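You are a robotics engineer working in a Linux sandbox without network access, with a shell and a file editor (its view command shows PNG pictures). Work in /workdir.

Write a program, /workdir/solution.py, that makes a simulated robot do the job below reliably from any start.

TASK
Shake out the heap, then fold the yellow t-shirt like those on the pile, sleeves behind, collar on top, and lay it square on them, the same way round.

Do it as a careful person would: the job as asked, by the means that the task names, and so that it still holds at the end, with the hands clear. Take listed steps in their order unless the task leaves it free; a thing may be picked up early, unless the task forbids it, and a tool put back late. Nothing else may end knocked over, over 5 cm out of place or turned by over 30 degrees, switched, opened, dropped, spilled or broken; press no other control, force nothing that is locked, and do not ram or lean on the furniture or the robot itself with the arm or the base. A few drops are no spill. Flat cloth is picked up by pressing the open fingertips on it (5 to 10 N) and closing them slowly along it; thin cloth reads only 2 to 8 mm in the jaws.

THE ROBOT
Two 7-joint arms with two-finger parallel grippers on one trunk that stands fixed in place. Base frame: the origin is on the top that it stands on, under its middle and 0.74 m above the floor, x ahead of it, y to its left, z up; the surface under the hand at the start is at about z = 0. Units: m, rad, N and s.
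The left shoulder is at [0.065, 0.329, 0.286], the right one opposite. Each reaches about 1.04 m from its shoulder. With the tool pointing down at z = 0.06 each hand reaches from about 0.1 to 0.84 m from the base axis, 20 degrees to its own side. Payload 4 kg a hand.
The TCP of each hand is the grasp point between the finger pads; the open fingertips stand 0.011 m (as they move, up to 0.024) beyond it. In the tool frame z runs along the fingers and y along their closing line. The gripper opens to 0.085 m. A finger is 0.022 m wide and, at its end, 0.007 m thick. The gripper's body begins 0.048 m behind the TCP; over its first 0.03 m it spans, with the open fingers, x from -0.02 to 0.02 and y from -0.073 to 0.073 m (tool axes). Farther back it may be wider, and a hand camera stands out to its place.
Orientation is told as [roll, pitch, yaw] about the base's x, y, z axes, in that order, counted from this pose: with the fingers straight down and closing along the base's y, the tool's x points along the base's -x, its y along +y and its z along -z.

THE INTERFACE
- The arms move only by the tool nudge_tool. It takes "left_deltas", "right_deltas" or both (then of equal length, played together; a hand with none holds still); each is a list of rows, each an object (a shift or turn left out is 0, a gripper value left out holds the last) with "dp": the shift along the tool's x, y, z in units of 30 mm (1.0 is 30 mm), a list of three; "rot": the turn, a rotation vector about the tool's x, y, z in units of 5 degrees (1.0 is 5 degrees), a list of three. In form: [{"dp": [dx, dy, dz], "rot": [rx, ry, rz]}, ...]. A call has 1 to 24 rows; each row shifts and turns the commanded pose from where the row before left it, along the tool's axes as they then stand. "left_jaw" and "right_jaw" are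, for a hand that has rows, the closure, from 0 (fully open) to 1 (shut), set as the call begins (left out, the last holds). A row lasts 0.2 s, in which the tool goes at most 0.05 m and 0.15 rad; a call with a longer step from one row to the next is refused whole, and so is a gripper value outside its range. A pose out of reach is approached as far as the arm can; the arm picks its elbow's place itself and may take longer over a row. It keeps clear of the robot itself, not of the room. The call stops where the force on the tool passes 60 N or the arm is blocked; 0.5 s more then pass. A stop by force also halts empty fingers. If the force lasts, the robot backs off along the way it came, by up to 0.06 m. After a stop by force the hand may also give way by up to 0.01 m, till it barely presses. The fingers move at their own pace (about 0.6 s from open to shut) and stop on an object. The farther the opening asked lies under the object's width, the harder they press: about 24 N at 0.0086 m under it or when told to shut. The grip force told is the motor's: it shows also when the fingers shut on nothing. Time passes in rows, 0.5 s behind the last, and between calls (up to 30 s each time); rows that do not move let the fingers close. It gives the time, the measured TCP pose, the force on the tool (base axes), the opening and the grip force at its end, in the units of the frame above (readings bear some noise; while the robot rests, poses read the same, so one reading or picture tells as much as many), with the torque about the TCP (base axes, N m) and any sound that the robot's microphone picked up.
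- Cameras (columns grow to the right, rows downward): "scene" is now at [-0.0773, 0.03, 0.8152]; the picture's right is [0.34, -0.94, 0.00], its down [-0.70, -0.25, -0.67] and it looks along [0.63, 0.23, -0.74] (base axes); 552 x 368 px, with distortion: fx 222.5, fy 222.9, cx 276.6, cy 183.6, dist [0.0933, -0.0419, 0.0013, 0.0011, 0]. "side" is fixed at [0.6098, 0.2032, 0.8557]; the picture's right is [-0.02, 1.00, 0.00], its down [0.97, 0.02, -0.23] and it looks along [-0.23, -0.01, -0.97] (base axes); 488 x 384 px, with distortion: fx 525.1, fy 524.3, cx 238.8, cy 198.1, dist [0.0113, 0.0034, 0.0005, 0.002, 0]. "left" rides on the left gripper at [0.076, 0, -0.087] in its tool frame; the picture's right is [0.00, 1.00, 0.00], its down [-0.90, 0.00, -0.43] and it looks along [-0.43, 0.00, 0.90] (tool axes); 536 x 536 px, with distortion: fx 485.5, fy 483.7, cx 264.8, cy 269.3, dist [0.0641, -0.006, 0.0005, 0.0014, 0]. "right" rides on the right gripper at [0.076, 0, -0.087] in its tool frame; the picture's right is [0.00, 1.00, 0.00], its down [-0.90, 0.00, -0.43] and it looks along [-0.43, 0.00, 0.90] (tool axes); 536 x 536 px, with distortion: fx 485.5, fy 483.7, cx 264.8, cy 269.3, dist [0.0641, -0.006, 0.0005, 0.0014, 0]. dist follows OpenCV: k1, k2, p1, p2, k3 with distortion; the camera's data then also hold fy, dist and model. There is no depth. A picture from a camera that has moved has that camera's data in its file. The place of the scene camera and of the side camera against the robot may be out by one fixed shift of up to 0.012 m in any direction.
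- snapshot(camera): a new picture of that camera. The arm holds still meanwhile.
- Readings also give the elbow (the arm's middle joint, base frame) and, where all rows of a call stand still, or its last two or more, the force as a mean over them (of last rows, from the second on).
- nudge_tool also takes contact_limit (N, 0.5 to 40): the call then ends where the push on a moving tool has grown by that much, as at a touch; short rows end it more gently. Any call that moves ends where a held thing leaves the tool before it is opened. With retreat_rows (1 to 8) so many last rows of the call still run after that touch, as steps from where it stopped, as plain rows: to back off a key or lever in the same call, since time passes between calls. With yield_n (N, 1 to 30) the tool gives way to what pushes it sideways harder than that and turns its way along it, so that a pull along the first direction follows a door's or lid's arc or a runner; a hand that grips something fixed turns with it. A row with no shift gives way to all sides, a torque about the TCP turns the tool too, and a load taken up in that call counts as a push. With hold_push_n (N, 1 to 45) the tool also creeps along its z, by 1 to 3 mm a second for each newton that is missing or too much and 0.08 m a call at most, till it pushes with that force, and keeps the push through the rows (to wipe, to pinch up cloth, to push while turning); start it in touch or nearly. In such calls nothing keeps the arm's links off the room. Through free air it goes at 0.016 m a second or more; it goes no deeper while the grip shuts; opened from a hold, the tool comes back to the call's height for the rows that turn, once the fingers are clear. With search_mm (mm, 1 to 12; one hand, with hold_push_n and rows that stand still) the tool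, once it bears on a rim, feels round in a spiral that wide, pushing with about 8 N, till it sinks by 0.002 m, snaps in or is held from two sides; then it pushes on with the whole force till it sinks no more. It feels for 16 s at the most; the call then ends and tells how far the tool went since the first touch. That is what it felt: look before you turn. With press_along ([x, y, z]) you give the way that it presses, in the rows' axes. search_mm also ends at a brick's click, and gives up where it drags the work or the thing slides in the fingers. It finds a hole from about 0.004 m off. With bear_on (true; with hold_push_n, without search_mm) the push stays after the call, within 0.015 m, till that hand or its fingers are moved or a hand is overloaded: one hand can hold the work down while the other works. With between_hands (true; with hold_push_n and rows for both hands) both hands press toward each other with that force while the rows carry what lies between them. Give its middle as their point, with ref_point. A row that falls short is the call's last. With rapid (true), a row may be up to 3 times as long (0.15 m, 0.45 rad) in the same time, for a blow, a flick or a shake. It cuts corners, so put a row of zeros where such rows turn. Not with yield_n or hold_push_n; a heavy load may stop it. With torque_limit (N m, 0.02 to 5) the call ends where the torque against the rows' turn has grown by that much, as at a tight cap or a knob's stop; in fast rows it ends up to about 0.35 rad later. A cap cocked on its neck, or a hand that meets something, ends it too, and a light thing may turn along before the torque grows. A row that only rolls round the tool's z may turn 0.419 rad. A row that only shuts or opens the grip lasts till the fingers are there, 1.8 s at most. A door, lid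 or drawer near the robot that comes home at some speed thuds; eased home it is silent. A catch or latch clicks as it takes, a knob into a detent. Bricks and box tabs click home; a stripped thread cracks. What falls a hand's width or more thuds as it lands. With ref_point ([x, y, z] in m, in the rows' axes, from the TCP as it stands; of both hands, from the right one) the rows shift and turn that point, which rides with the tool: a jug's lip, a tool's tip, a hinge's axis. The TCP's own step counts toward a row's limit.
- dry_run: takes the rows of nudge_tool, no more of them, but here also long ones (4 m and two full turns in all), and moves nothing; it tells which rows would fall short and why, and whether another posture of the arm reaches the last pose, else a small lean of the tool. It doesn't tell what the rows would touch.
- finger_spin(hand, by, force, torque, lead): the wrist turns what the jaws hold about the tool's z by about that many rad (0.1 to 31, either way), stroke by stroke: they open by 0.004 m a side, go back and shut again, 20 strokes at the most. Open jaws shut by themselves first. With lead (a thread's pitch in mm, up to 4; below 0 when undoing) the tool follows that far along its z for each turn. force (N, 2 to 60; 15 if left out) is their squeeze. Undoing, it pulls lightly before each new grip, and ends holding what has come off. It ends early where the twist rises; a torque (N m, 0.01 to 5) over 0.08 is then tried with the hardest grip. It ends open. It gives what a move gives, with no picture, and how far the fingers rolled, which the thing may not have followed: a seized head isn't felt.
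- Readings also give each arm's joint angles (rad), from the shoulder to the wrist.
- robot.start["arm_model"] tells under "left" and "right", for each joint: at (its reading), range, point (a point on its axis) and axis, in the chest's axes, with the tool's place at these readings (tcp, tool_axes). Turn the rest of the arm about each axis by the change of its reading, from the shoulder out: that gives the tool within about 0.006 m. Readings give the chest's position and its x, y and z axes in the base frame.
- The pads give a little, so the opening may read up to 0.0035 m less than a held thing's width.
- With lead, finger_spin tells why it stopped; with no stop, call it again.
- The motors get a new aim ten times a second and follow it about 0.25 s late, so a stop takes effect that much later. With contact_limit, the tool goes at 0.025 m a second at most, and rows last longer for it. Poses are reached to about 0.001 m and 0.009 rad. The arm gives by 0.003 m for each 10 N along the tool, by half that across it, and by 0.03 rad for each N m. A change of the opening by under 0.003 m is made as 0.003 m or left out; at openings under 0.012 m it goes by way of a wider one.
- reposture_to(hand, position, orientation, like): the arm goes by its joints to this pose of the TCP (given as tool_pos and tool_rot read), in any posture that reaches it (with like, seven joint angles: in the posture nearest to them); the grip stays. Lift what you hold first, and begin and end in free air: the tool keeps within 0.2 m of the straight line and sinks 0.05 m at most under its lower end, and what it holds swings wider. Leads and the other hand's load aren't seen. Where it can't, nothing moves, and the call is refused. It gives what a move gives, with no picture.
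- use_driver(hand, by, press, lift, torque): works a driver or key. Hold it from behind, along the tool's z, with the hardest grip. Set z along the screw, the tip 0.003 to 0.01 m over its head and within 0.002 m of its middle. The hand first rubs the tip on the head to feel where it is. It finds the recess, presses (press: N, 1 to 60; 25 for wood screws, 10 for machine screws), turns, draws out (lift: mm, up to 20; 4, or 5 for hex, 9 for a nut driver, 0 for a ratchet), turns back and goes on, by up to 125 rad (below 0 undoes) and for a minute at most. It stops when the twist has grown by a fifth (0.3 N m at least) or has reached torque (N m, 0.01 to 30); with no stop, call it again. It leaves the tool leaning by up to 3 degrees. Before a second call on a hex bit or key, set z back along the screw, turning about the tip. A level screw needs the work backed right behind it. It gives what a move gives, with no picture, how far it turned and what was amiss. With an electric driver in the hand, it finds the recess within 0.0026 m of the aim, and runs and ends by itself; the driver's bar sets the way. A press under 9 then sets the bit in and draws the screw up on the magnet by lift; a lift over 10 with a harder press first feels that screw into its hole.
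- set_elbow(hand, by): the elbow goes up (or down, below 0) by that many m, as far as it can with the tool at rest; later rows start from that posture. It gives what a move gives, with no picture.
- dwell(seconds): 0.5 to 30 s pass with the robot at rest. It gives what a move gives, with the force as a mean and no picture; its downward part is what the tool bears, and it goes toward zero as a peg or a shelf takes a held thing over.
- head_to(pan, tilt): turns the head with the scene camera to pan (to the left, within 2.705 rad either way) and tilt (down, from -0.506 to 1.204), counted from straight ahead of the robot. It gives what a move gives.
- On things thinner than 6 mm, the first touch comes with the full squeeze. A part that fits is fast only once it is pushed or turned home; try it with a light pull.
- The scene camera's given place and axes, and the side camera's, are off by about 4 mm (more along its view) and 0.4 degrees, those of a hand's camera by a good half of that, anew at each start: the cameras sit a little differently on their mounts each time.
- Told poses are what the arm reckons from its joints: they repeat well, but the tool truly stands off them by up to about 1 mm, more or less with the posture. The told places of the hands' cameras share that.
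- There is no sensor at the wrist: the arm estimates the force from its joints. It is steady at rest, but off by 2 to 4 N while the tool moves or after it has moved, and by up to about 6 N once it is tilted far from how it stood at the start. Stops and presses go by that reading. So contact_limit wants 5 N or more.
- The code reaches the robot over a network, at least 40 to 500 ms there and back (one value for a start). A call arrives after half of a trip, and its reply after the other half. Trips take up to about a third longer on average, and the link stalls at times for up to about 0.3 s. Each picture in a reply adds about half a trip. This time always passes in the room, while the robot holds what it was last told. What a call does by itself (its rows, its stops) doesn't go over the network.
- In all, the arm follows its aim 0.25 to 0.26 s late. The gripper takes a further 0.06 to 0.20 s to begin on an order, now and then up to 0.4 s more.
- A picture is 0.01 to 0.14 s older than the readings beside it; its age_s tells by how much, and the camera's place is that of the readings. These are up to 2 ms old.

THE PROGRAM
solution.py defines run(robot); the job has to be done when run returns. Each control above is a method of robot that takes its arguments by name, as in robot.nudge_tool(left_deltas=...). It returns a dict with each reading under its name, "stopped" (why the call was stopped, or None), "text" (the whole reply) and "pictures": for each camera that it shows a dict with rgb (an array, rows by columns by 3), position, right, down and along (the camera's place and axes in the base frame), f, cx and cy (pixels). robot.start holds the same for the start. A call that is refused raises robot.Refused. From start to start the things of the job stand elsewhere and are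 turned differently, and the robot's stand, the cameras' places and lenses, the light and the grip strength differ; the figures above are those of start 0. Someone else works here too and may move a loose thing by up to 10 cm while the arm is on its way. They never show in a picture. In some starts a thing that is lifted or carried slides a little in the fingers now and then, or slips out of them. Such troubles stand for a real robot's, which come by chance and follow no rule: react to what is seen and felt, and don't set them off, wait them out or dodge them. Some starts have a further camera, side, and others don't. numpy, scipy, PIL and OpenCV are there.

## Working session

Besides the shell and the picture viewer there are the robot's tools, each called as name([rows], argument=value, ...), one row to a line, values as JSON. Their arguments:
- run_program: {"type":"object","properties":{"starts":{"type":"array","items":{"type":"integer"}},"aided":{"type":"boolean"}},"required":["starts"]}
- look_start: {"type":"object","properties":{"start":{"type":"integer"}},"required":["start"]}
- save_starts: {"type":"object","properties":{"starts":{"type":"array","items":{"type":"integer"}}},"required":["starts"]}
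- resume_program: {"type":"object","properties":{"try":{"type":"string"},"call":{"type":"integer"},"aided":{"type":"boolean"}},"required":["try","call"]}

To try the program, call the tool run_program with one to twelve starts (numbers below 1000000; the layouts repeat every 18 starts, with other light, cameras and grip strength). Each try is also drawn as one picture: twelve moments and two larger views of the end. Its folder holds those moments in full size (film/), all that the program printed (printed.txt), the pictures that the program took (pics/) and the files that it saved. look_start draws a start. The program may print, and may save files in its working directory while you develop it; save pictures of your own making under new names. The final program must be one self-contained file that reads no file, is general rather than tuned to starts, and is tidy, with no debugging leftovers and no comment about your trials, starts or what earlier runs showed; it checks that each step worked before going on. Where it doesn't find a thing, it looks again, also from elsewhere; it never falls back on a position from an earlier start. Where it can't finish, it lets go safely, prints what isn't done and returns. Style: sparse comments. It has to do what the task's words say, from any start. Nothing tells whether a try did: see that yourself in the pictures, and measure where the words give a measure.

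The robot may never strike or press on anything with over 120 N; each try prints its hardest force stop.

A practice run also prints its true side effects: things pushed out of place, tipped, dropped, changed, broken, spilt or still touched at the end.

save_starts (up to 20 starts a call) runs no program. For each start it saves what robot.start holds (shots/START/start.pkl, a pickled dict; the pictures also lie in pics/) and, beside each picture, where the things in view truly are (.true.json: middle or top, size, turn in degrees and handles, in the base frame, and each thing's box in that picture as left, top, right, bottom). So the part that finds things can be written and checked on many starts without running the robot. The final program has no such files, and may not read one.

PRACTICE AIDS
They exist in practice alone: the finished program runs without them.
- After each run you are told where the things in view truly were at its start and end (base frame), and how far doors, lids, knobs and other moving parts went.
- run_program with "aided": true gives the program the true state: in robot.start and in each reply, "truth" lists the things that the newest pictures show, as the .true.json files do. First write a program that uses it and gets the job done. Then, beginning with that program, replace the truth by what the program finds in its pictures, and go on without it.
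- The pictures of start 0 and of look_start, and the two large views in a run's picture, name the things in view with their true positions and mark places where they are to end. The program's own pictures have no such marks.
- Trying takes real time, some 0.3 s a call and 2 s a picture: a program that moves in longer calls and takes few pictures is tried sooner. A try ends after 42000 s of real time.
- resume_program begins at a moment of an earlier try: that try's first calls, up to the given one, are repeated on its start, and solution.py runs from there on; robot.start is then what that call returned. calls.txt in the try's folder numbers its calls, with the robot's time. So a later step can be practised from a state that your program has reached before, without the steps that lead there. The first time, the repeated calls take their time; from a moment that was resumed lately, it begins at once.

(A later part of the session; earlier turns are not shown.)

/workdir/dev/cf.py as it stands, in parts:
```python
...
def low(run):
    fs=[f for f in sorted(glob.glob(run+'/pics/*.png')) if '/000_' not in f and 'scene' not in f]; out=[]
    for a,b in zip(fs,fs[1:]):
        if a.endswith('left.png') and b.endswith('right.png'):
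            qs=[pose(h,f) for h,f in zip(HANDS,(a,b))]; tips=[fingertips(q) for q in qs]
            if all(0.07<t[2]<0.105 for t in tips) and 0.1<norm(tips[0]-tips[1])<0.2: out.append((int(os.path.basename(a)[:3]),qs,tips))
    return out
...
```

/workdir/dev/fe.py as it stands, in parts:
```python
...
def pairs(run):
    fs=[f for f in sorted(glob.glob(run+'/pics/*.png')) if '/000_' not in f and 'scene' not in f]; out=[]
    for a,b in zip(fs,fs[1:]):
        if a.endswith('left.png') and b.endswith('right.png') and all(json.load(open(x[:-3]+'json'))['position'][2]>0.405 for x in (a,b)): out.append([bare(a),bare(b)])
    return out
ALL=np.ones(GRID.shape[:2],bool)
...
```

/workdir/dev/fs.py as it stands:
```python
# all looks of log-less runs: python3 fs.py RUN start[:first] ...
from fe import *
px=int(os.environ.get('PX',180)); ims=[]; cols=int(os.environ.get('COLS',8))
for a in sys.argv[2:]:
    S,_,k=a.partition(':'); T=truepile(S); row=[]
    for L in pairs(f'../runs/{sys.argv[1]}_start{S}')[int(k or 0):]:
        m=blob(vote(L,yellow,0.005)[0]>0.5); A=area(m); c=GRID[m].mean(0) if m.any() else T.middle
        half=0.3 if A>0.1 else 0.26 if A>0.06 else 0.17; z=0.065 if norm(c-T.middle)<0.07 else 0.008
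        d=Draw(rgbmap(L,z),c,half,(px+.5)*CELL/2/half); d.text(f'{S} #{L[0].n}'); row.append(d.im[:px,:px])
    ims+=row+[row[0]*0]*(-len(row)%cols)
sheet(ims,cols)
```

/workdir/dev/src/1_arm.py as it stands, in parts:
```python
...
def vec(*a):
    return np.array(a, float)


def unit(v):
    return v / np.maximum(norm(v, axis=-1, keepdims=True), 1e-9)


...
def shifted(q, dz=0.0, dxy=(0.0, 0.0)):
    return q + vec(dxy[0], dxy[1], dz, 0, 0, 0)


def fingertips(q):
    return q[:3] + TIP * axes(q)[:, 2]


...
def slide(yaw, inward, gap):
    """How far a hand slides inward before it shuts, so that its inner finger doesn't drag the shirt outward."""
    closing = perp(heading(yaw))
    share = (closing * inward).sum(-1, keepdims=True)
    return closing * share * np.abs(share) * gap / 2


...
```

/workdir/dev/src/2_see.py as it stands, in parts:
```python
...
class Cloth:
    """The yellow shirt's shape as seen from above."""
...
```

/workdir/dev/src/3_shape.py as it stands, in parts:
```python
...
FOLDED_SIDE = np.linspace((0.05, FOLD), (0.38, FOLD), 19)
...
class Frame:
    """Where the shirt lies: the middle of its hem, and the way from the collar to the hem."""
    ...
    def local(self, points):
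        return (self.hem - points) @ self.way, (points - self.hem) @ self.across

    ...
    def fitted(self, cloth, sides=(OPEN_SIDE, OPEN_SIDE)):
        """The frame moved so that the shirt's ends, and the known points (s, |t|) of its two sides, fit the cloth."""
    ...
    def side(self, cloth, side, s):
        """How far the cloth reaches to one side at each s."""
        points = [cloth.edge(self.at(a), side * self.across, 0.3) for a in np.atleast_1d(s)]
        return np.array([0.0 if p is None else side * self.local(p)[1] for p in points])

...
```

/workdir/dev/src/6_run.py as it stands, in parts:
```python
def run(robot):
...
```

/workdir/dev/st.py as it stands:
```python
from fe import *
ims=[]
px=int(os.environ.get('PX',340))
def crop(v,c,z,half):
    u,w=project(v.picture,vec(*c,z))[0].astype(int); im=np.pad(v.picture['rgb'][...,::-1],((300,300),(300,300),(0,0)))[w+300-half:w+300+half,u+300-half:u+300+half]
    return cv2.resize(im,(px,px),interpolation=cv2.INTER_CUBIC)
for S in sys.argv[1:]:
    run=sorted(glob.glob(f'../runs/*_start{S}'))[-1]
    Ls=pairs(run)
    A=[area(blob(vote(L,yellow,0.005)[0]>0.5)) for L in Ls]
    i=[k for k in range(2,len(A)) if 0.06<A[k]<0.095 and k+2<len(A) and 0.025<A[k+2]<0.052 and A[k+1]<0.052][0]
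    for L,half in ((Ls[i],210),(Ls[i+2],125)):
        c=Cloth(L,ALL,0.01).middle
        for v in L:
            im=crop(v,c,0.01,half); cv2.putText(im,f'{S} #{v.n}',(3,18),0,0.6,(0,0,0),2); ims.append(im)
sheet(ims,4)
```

View /workdir/dev/v/b.png

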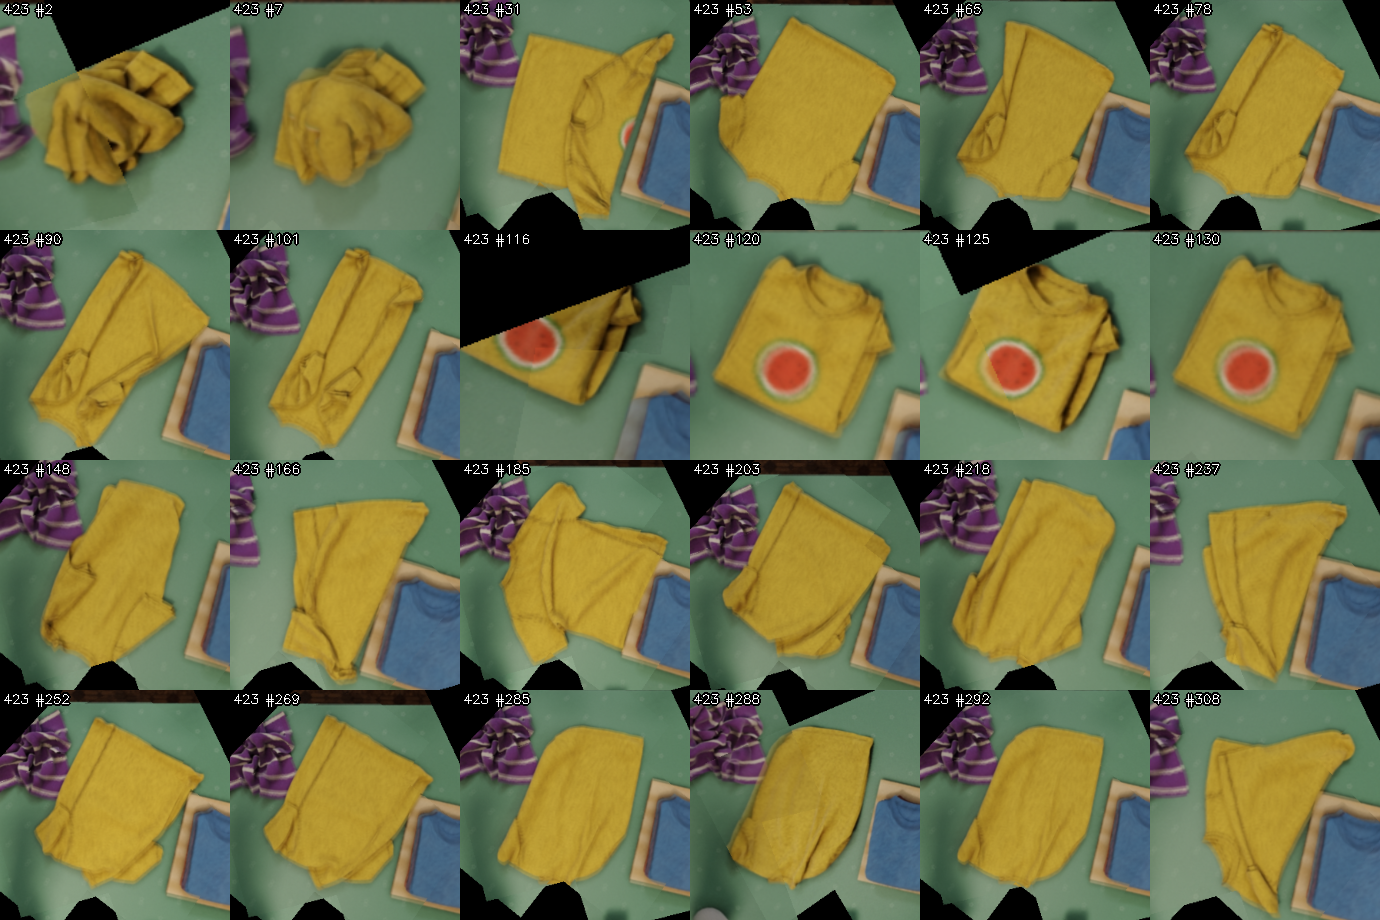

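View /workdir/dev/v/a.png

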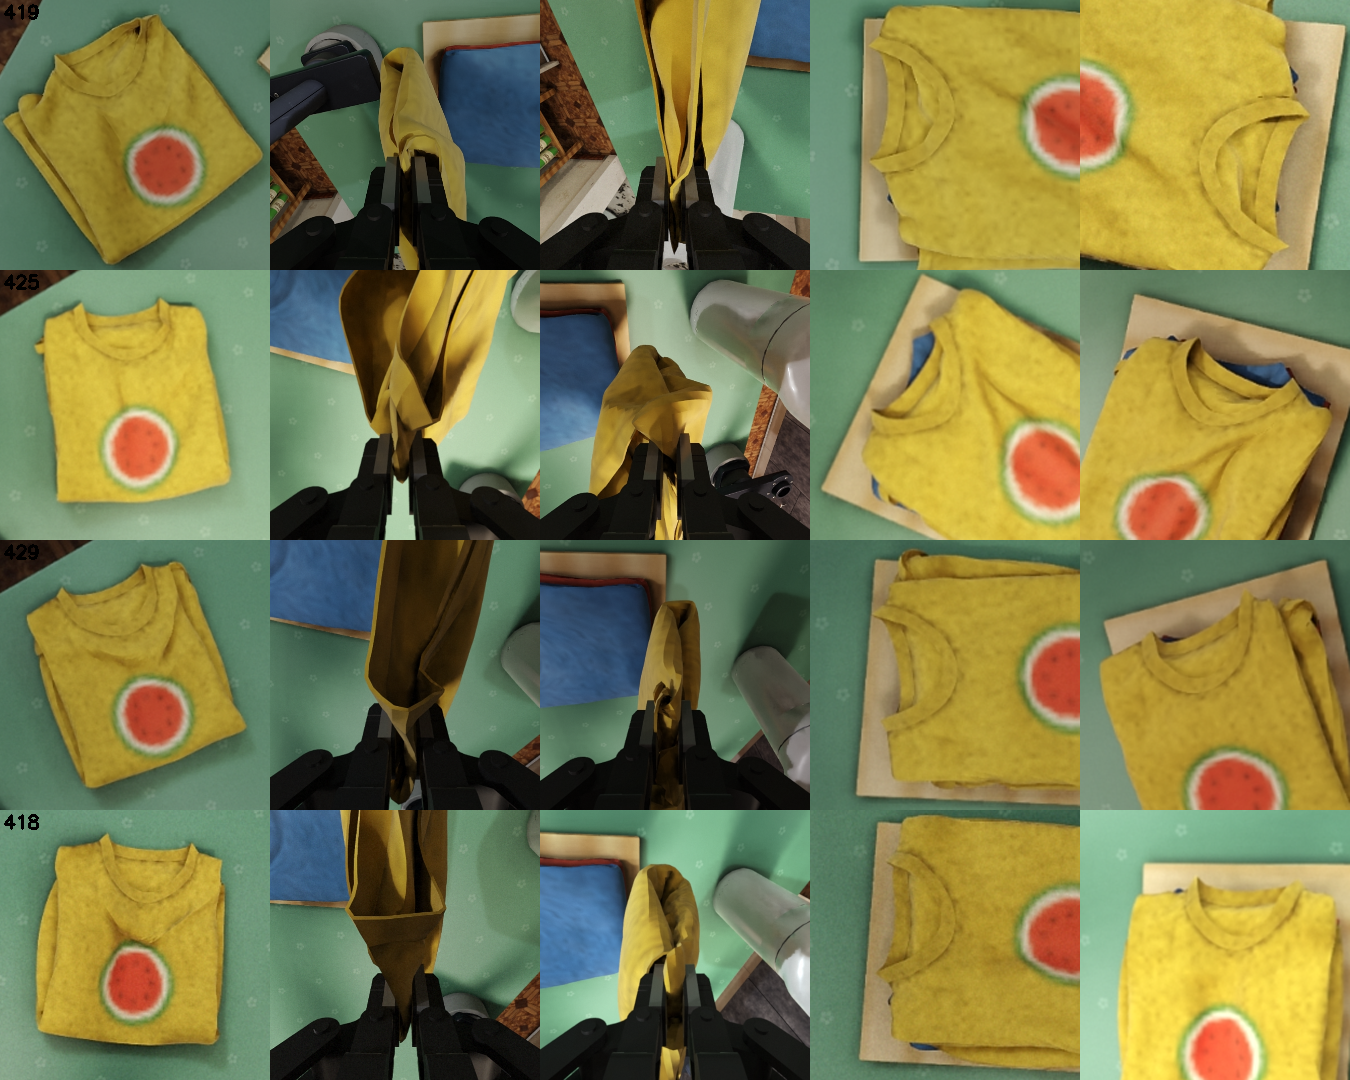

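```bash
cd /workdir/dev; cat > sw.py <<'E'
# strip widths before the cross fold, and the packet's side profile after it (strip frame)
from cf import *
def one(run):
    Ls=pairs(run); out=[]
    for n,qs,tips in low(run)[:6]:
        bef=[L for L in Ls if L[0].n<n][-1]; aft=[L for L in Ls if L[0].n>n]; C=Cloth(bef,ALL)
        if not(0.06<C.area<0.095) or C.motif>0.001: continue
        mid=(tips[0]+tips[1])[:2]/2; way=unit(C.middle-mid); f=Frame(C.middle+way*0.21,way).fitted(C,(FOLDED_SIDE,FOLDED_SIDE))
        S=vec(0.015,0.03,0.06,0.1,0.15,0.2,0.25,0.3,0.35,0.39)
        r=lambda a:' '.join('%3.0f'%(x*1e3) for x in a)
        C1=Cloth(aft[1],ALL,0.015); S1=vec(0.015,0.03,0.06,0.1,0.17)
        st=[f.local(fingertips(shifted(q,0,slide(q[3],f.way,0.043)))[:2]) for q in qs]
        out.append('%s L %s | R %s || packet L %s R %s motif t %+.0f grips %+.0f %+.0f'%(run[-3:],r(f.side(C,1,S)),r(f.side(C,-1,S)),r(f.side(C1,1,S1)),r(f.side(C1,-1,S1)),f.local(C1.motif_middle)[1]*1e3,st[0][1]*1e3,st[1][1]*1e3))
        break
    return out
if __name__=='__main__':
    for r in Pool(2).map(one,sorted(sum([glob.glob(f'../runs/{r}_start*') for r in sys.argv[1:]],[]))): print(*r)
E
OMP_NUM_THREADS=1 python3 sw.py 030 032; PX=230 COLS=6 python3 fs.py 032 419:2; cp v/a.png v/b.png; python3 st.py 419 423 425 429
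```

```text
387 L  86  89  90  93  96  98  98  96  95  92 | R  89  88  89  94  98 101 100  97  92  88 || packet L  93  94  94  96 101 R  85  86  90  94 103 motif t -2 grips +74 -68
396 L  75  80  84  86  89  89  88  88  86  80 | R  83  81  83  87  91  92  87  87  87  84 || packet L  90  88  86  91  92 R  79  76  81  85  90 motif t +4 grips +62 -68

398 L  81  84  88  91  94  96  95  95  91  86 | R  88  89  90  92  94  95  95 105  81  76 || packet L  89  90  92  93  98 R  77  80  84  88  91 motif t +6 grips +69 -60
399 L  87  91  93  94  92  92  92  92  90  93 | R  82  83  88  94  94  96  95  91  87  79 || packet L  93  93  95  96  95 R  79  81  89  92  98 motif t +4 grips +73 -63
402 L  86  85  84  88  87  87  86  86  87  90 | R  81  82  84  86  89  91  90  88  86  82 || packet L  86  87  84  92  84 R  79  80  82  86  93 motif t -1 grips +70 -67
403 L  95  95  95  97  97  96  93  93  95  93 | R  86  87  91  94  97  98  96 101  93  85 || packet L  93  95  95  97  97 R  83  83  90  94  95 motif t +8 grips +76 -70
404 L  89  90  91  93  96  93  91  89  89  87 | R  88  87  90  92  96  94  92  90  88  86 || packet L  87  90  91  96  99 R  86  82  82  85  86 motif t +4 grips +71 -69
407 L  83  87  87  91  92  92  91  88  86  83 | R  85  86  91  94  93  92  92  90  91  88 || packet L  79  82  87  91  92 R  87  88  91  94  94 motif t +2 grips +65 -68
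408 L  89  88  91  94  97  97  94  94  89  83 | R  91  90  91  93  96  97  95  91  89  87 || packet L  89  88  90  96  96 R  84  85  89  92  96 motif t -1 grips +68 -69
412 L  81  87  90  93  92  89  87  86  87  84 | R  92  90  90  91  92  91  90  89  86  81 || packet L  86  89  90  94  95 R  81  89  88  89  89 motif t +4 grips +67 -62
413 L  86  92  93  94  93  92  92  91  94  88 | R  92  91  93  94  93  94  95  92  88  85 || packet L  84  88  89  92  90 R  88  89  91  94  99 motif t -2 grips +70 -66
418 L  89  92  98 100 102  99  96  97  96  94 | R  97  98  95  99 100 100  97  96  95  90 || packet L  94  94 102 103 100 R  97  98  99 101 100 motif t -2 grips +76 -75
419 L 109 108 107 106 103 101 100 100 101 102 | R  95  99  99 103 103 101  98  96  95  93 || packet L 111 110 109 110 108 R  93  94  99 103 103 motif t -2 grips +81 -74
420 L  91  89  87  89  92  94  94  92  89  85 | R  83  84  89  91  94  95  93  91  91  84 || packet L  87  87  92  94  98 R  86  84  85  89  91 motif t +5 grips +66 -69
421 L  89  90  94  91  90  90  87  87  88  89 | R  87  85  86  87  89  94  94  93  90  85 || packet L  89  90  92  95 102 R  83  83  84  86  83 motif t +10 grips +73 -67
422 L 101  99  99 101 101  99  97  95  95  92 | R 102 102 102 100  98  98  98  96  98  95 || packet L  99  99  97  99  98 R  98  98 100 100  98 motif t +5 grips +73 -80
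423 L  95  96  99 100  99  95  94  92  93  93 | R  92 102  95  98 100 100  97  94  91  87 || packet L  95  96  96  98  93 R 101 113 106 109 104 motif t +2 grips +75 -67
424 L  88  90  92  95  95  95  92  94  96  97 | R  82  85  91  94  94  97  97  96  92  88 || packet L  96  96  92  95  96 R  88  87  85  88  91 motif t +4 grips +77 -72
425 L 101  98  96  92  93  95  92  94  93  91 | R  76  81  91  93  96  97  95  93  92  87 || packet L  98  98  96  96  99 R  84  85  84  89  91 motif t +7 grips +72 -69
426 L  89  90  92  94  92  93  91  90  88  86 | R  90  89  84  89  94  93  92  89  87  80 || packet L  91  92  93  94  94 R  83  84  88  91  96 motif t -1 grips +70 -63
427 L  87  88  90  91  93  93  93  94  94  93 | R  80  82  84  90  92  92  94  94  94  91 || packet L  89  90  90  93  94 R  91  89  89  90  90 motif t +3 grips +73 -73
428 L  88  89  92  91  91  91  89  90  89  89 | R  82  85  88  91  92  93  89  89  87  85 || packet L  90  94  92  93  95 R  75  80  86  89  92 motif t +5 grips +73 -61
429 L  81  89  92  96  95  94  91  87  88  86 | R  96  95  96  96  95  92  89  86  81  77 || packet L  96  97  96  96  87 R  90  90  94  98  98 motif t -3 grips +69 -59
```

View /workdir/dev/v/b.png

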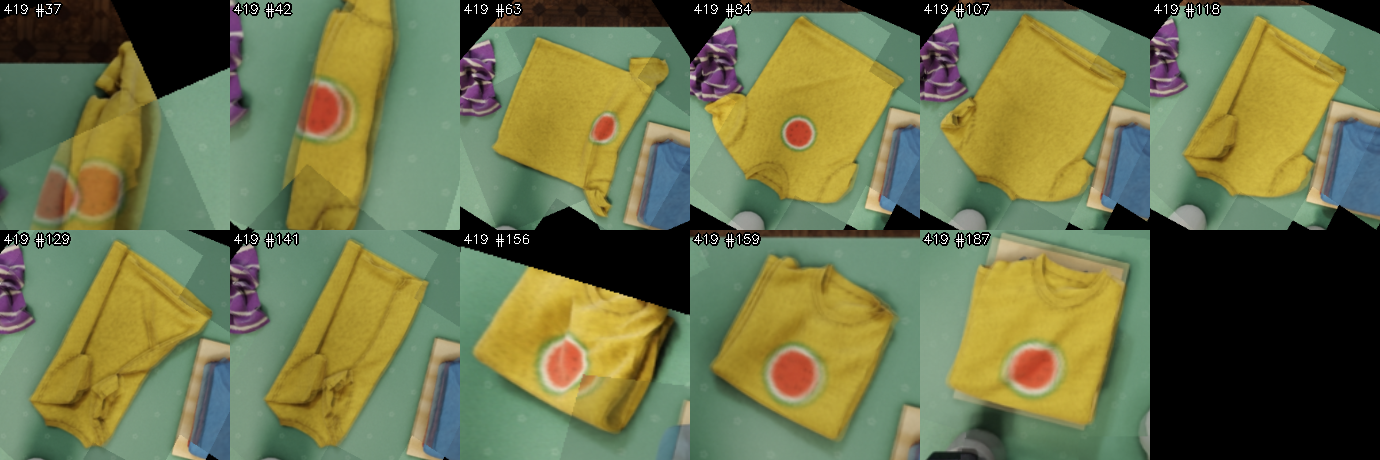

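View /workdir/dev/v/a.png

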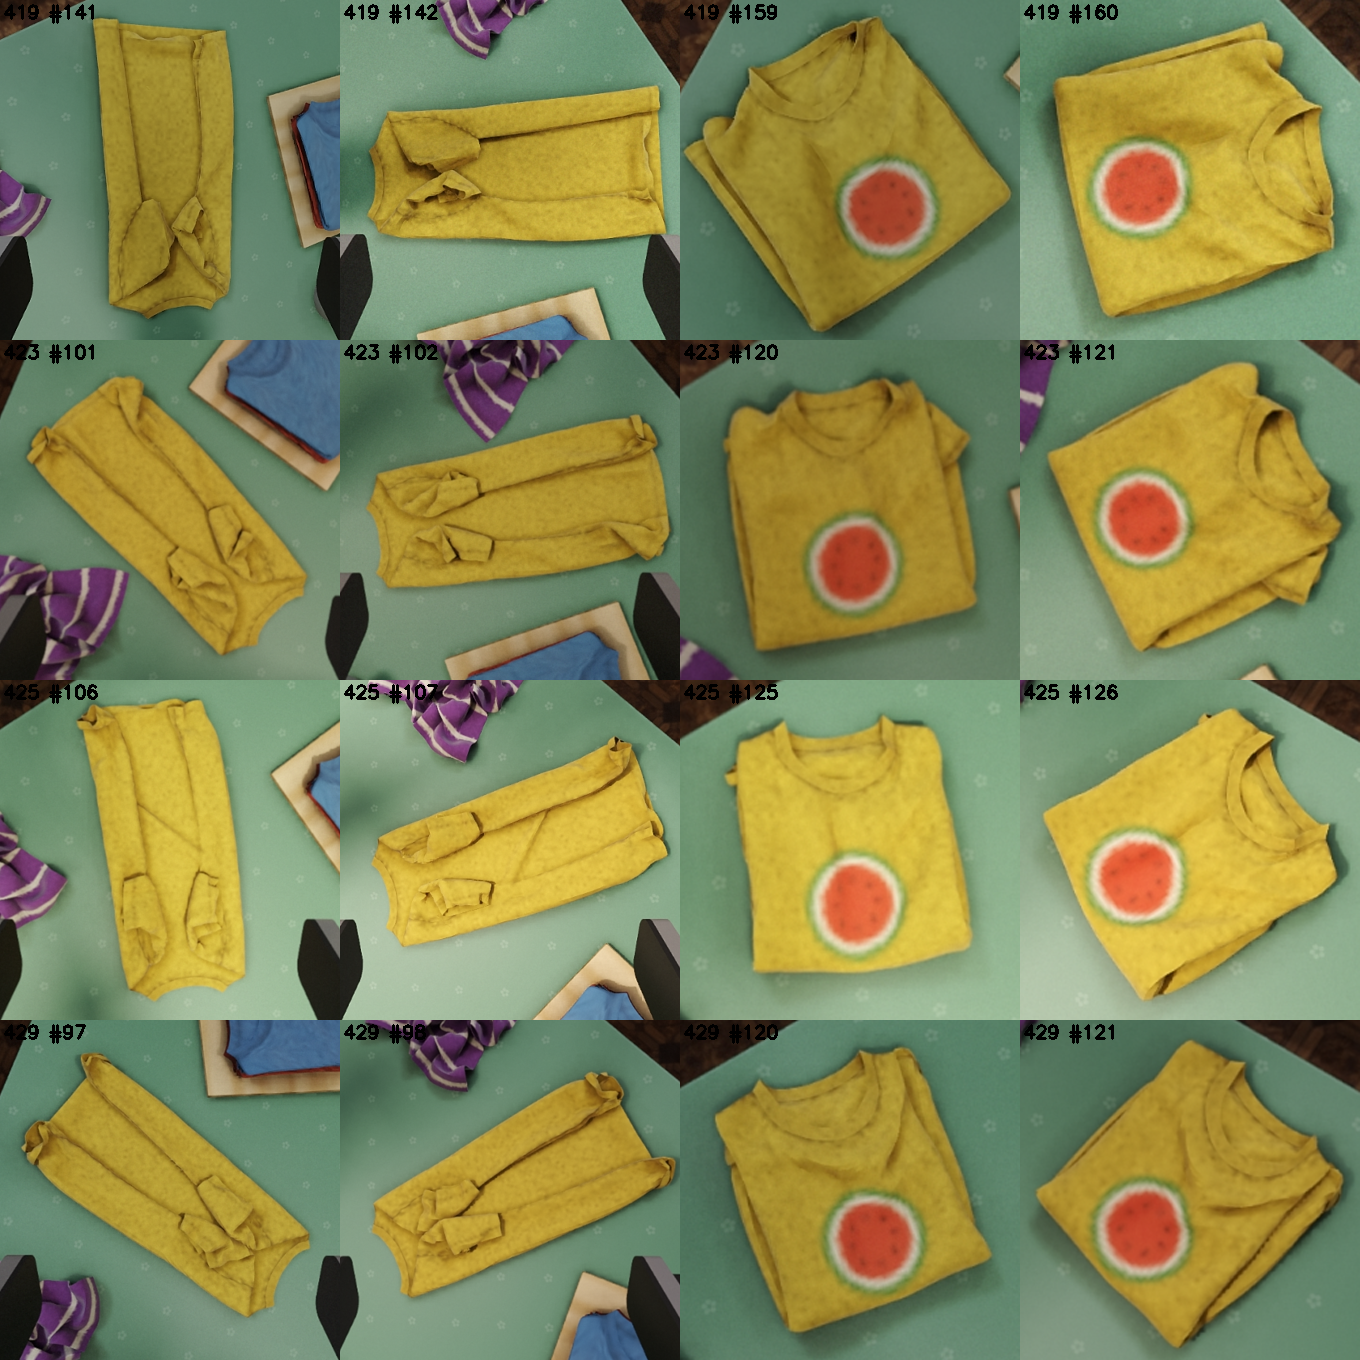

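```bash
cd /workdir; md5sum solution.py; wc -l solution.py dev/src/*.py; ls runs | tail -15
```

```text
16748f2dbf91089475ef3c86f0a4a33c  solution.py
  1450 solution.py
   404 dev/src/1_arm.py
   238 dev/src/2_see.py
   158 dev/src/3_shape.py
   107 dev/src/4_plan.py
   524 dev/src/5_job.py
    19 dev/src/6_run.py
    37 dev/src/8_log.py
  2937 total
030_start412
030_start413
031_start399
032_start418
032_start419
032_start420
032_start421
032_start422
032_start423
032_start424
032_start425
032_start426
032_start427
032_start428
032_start429
```

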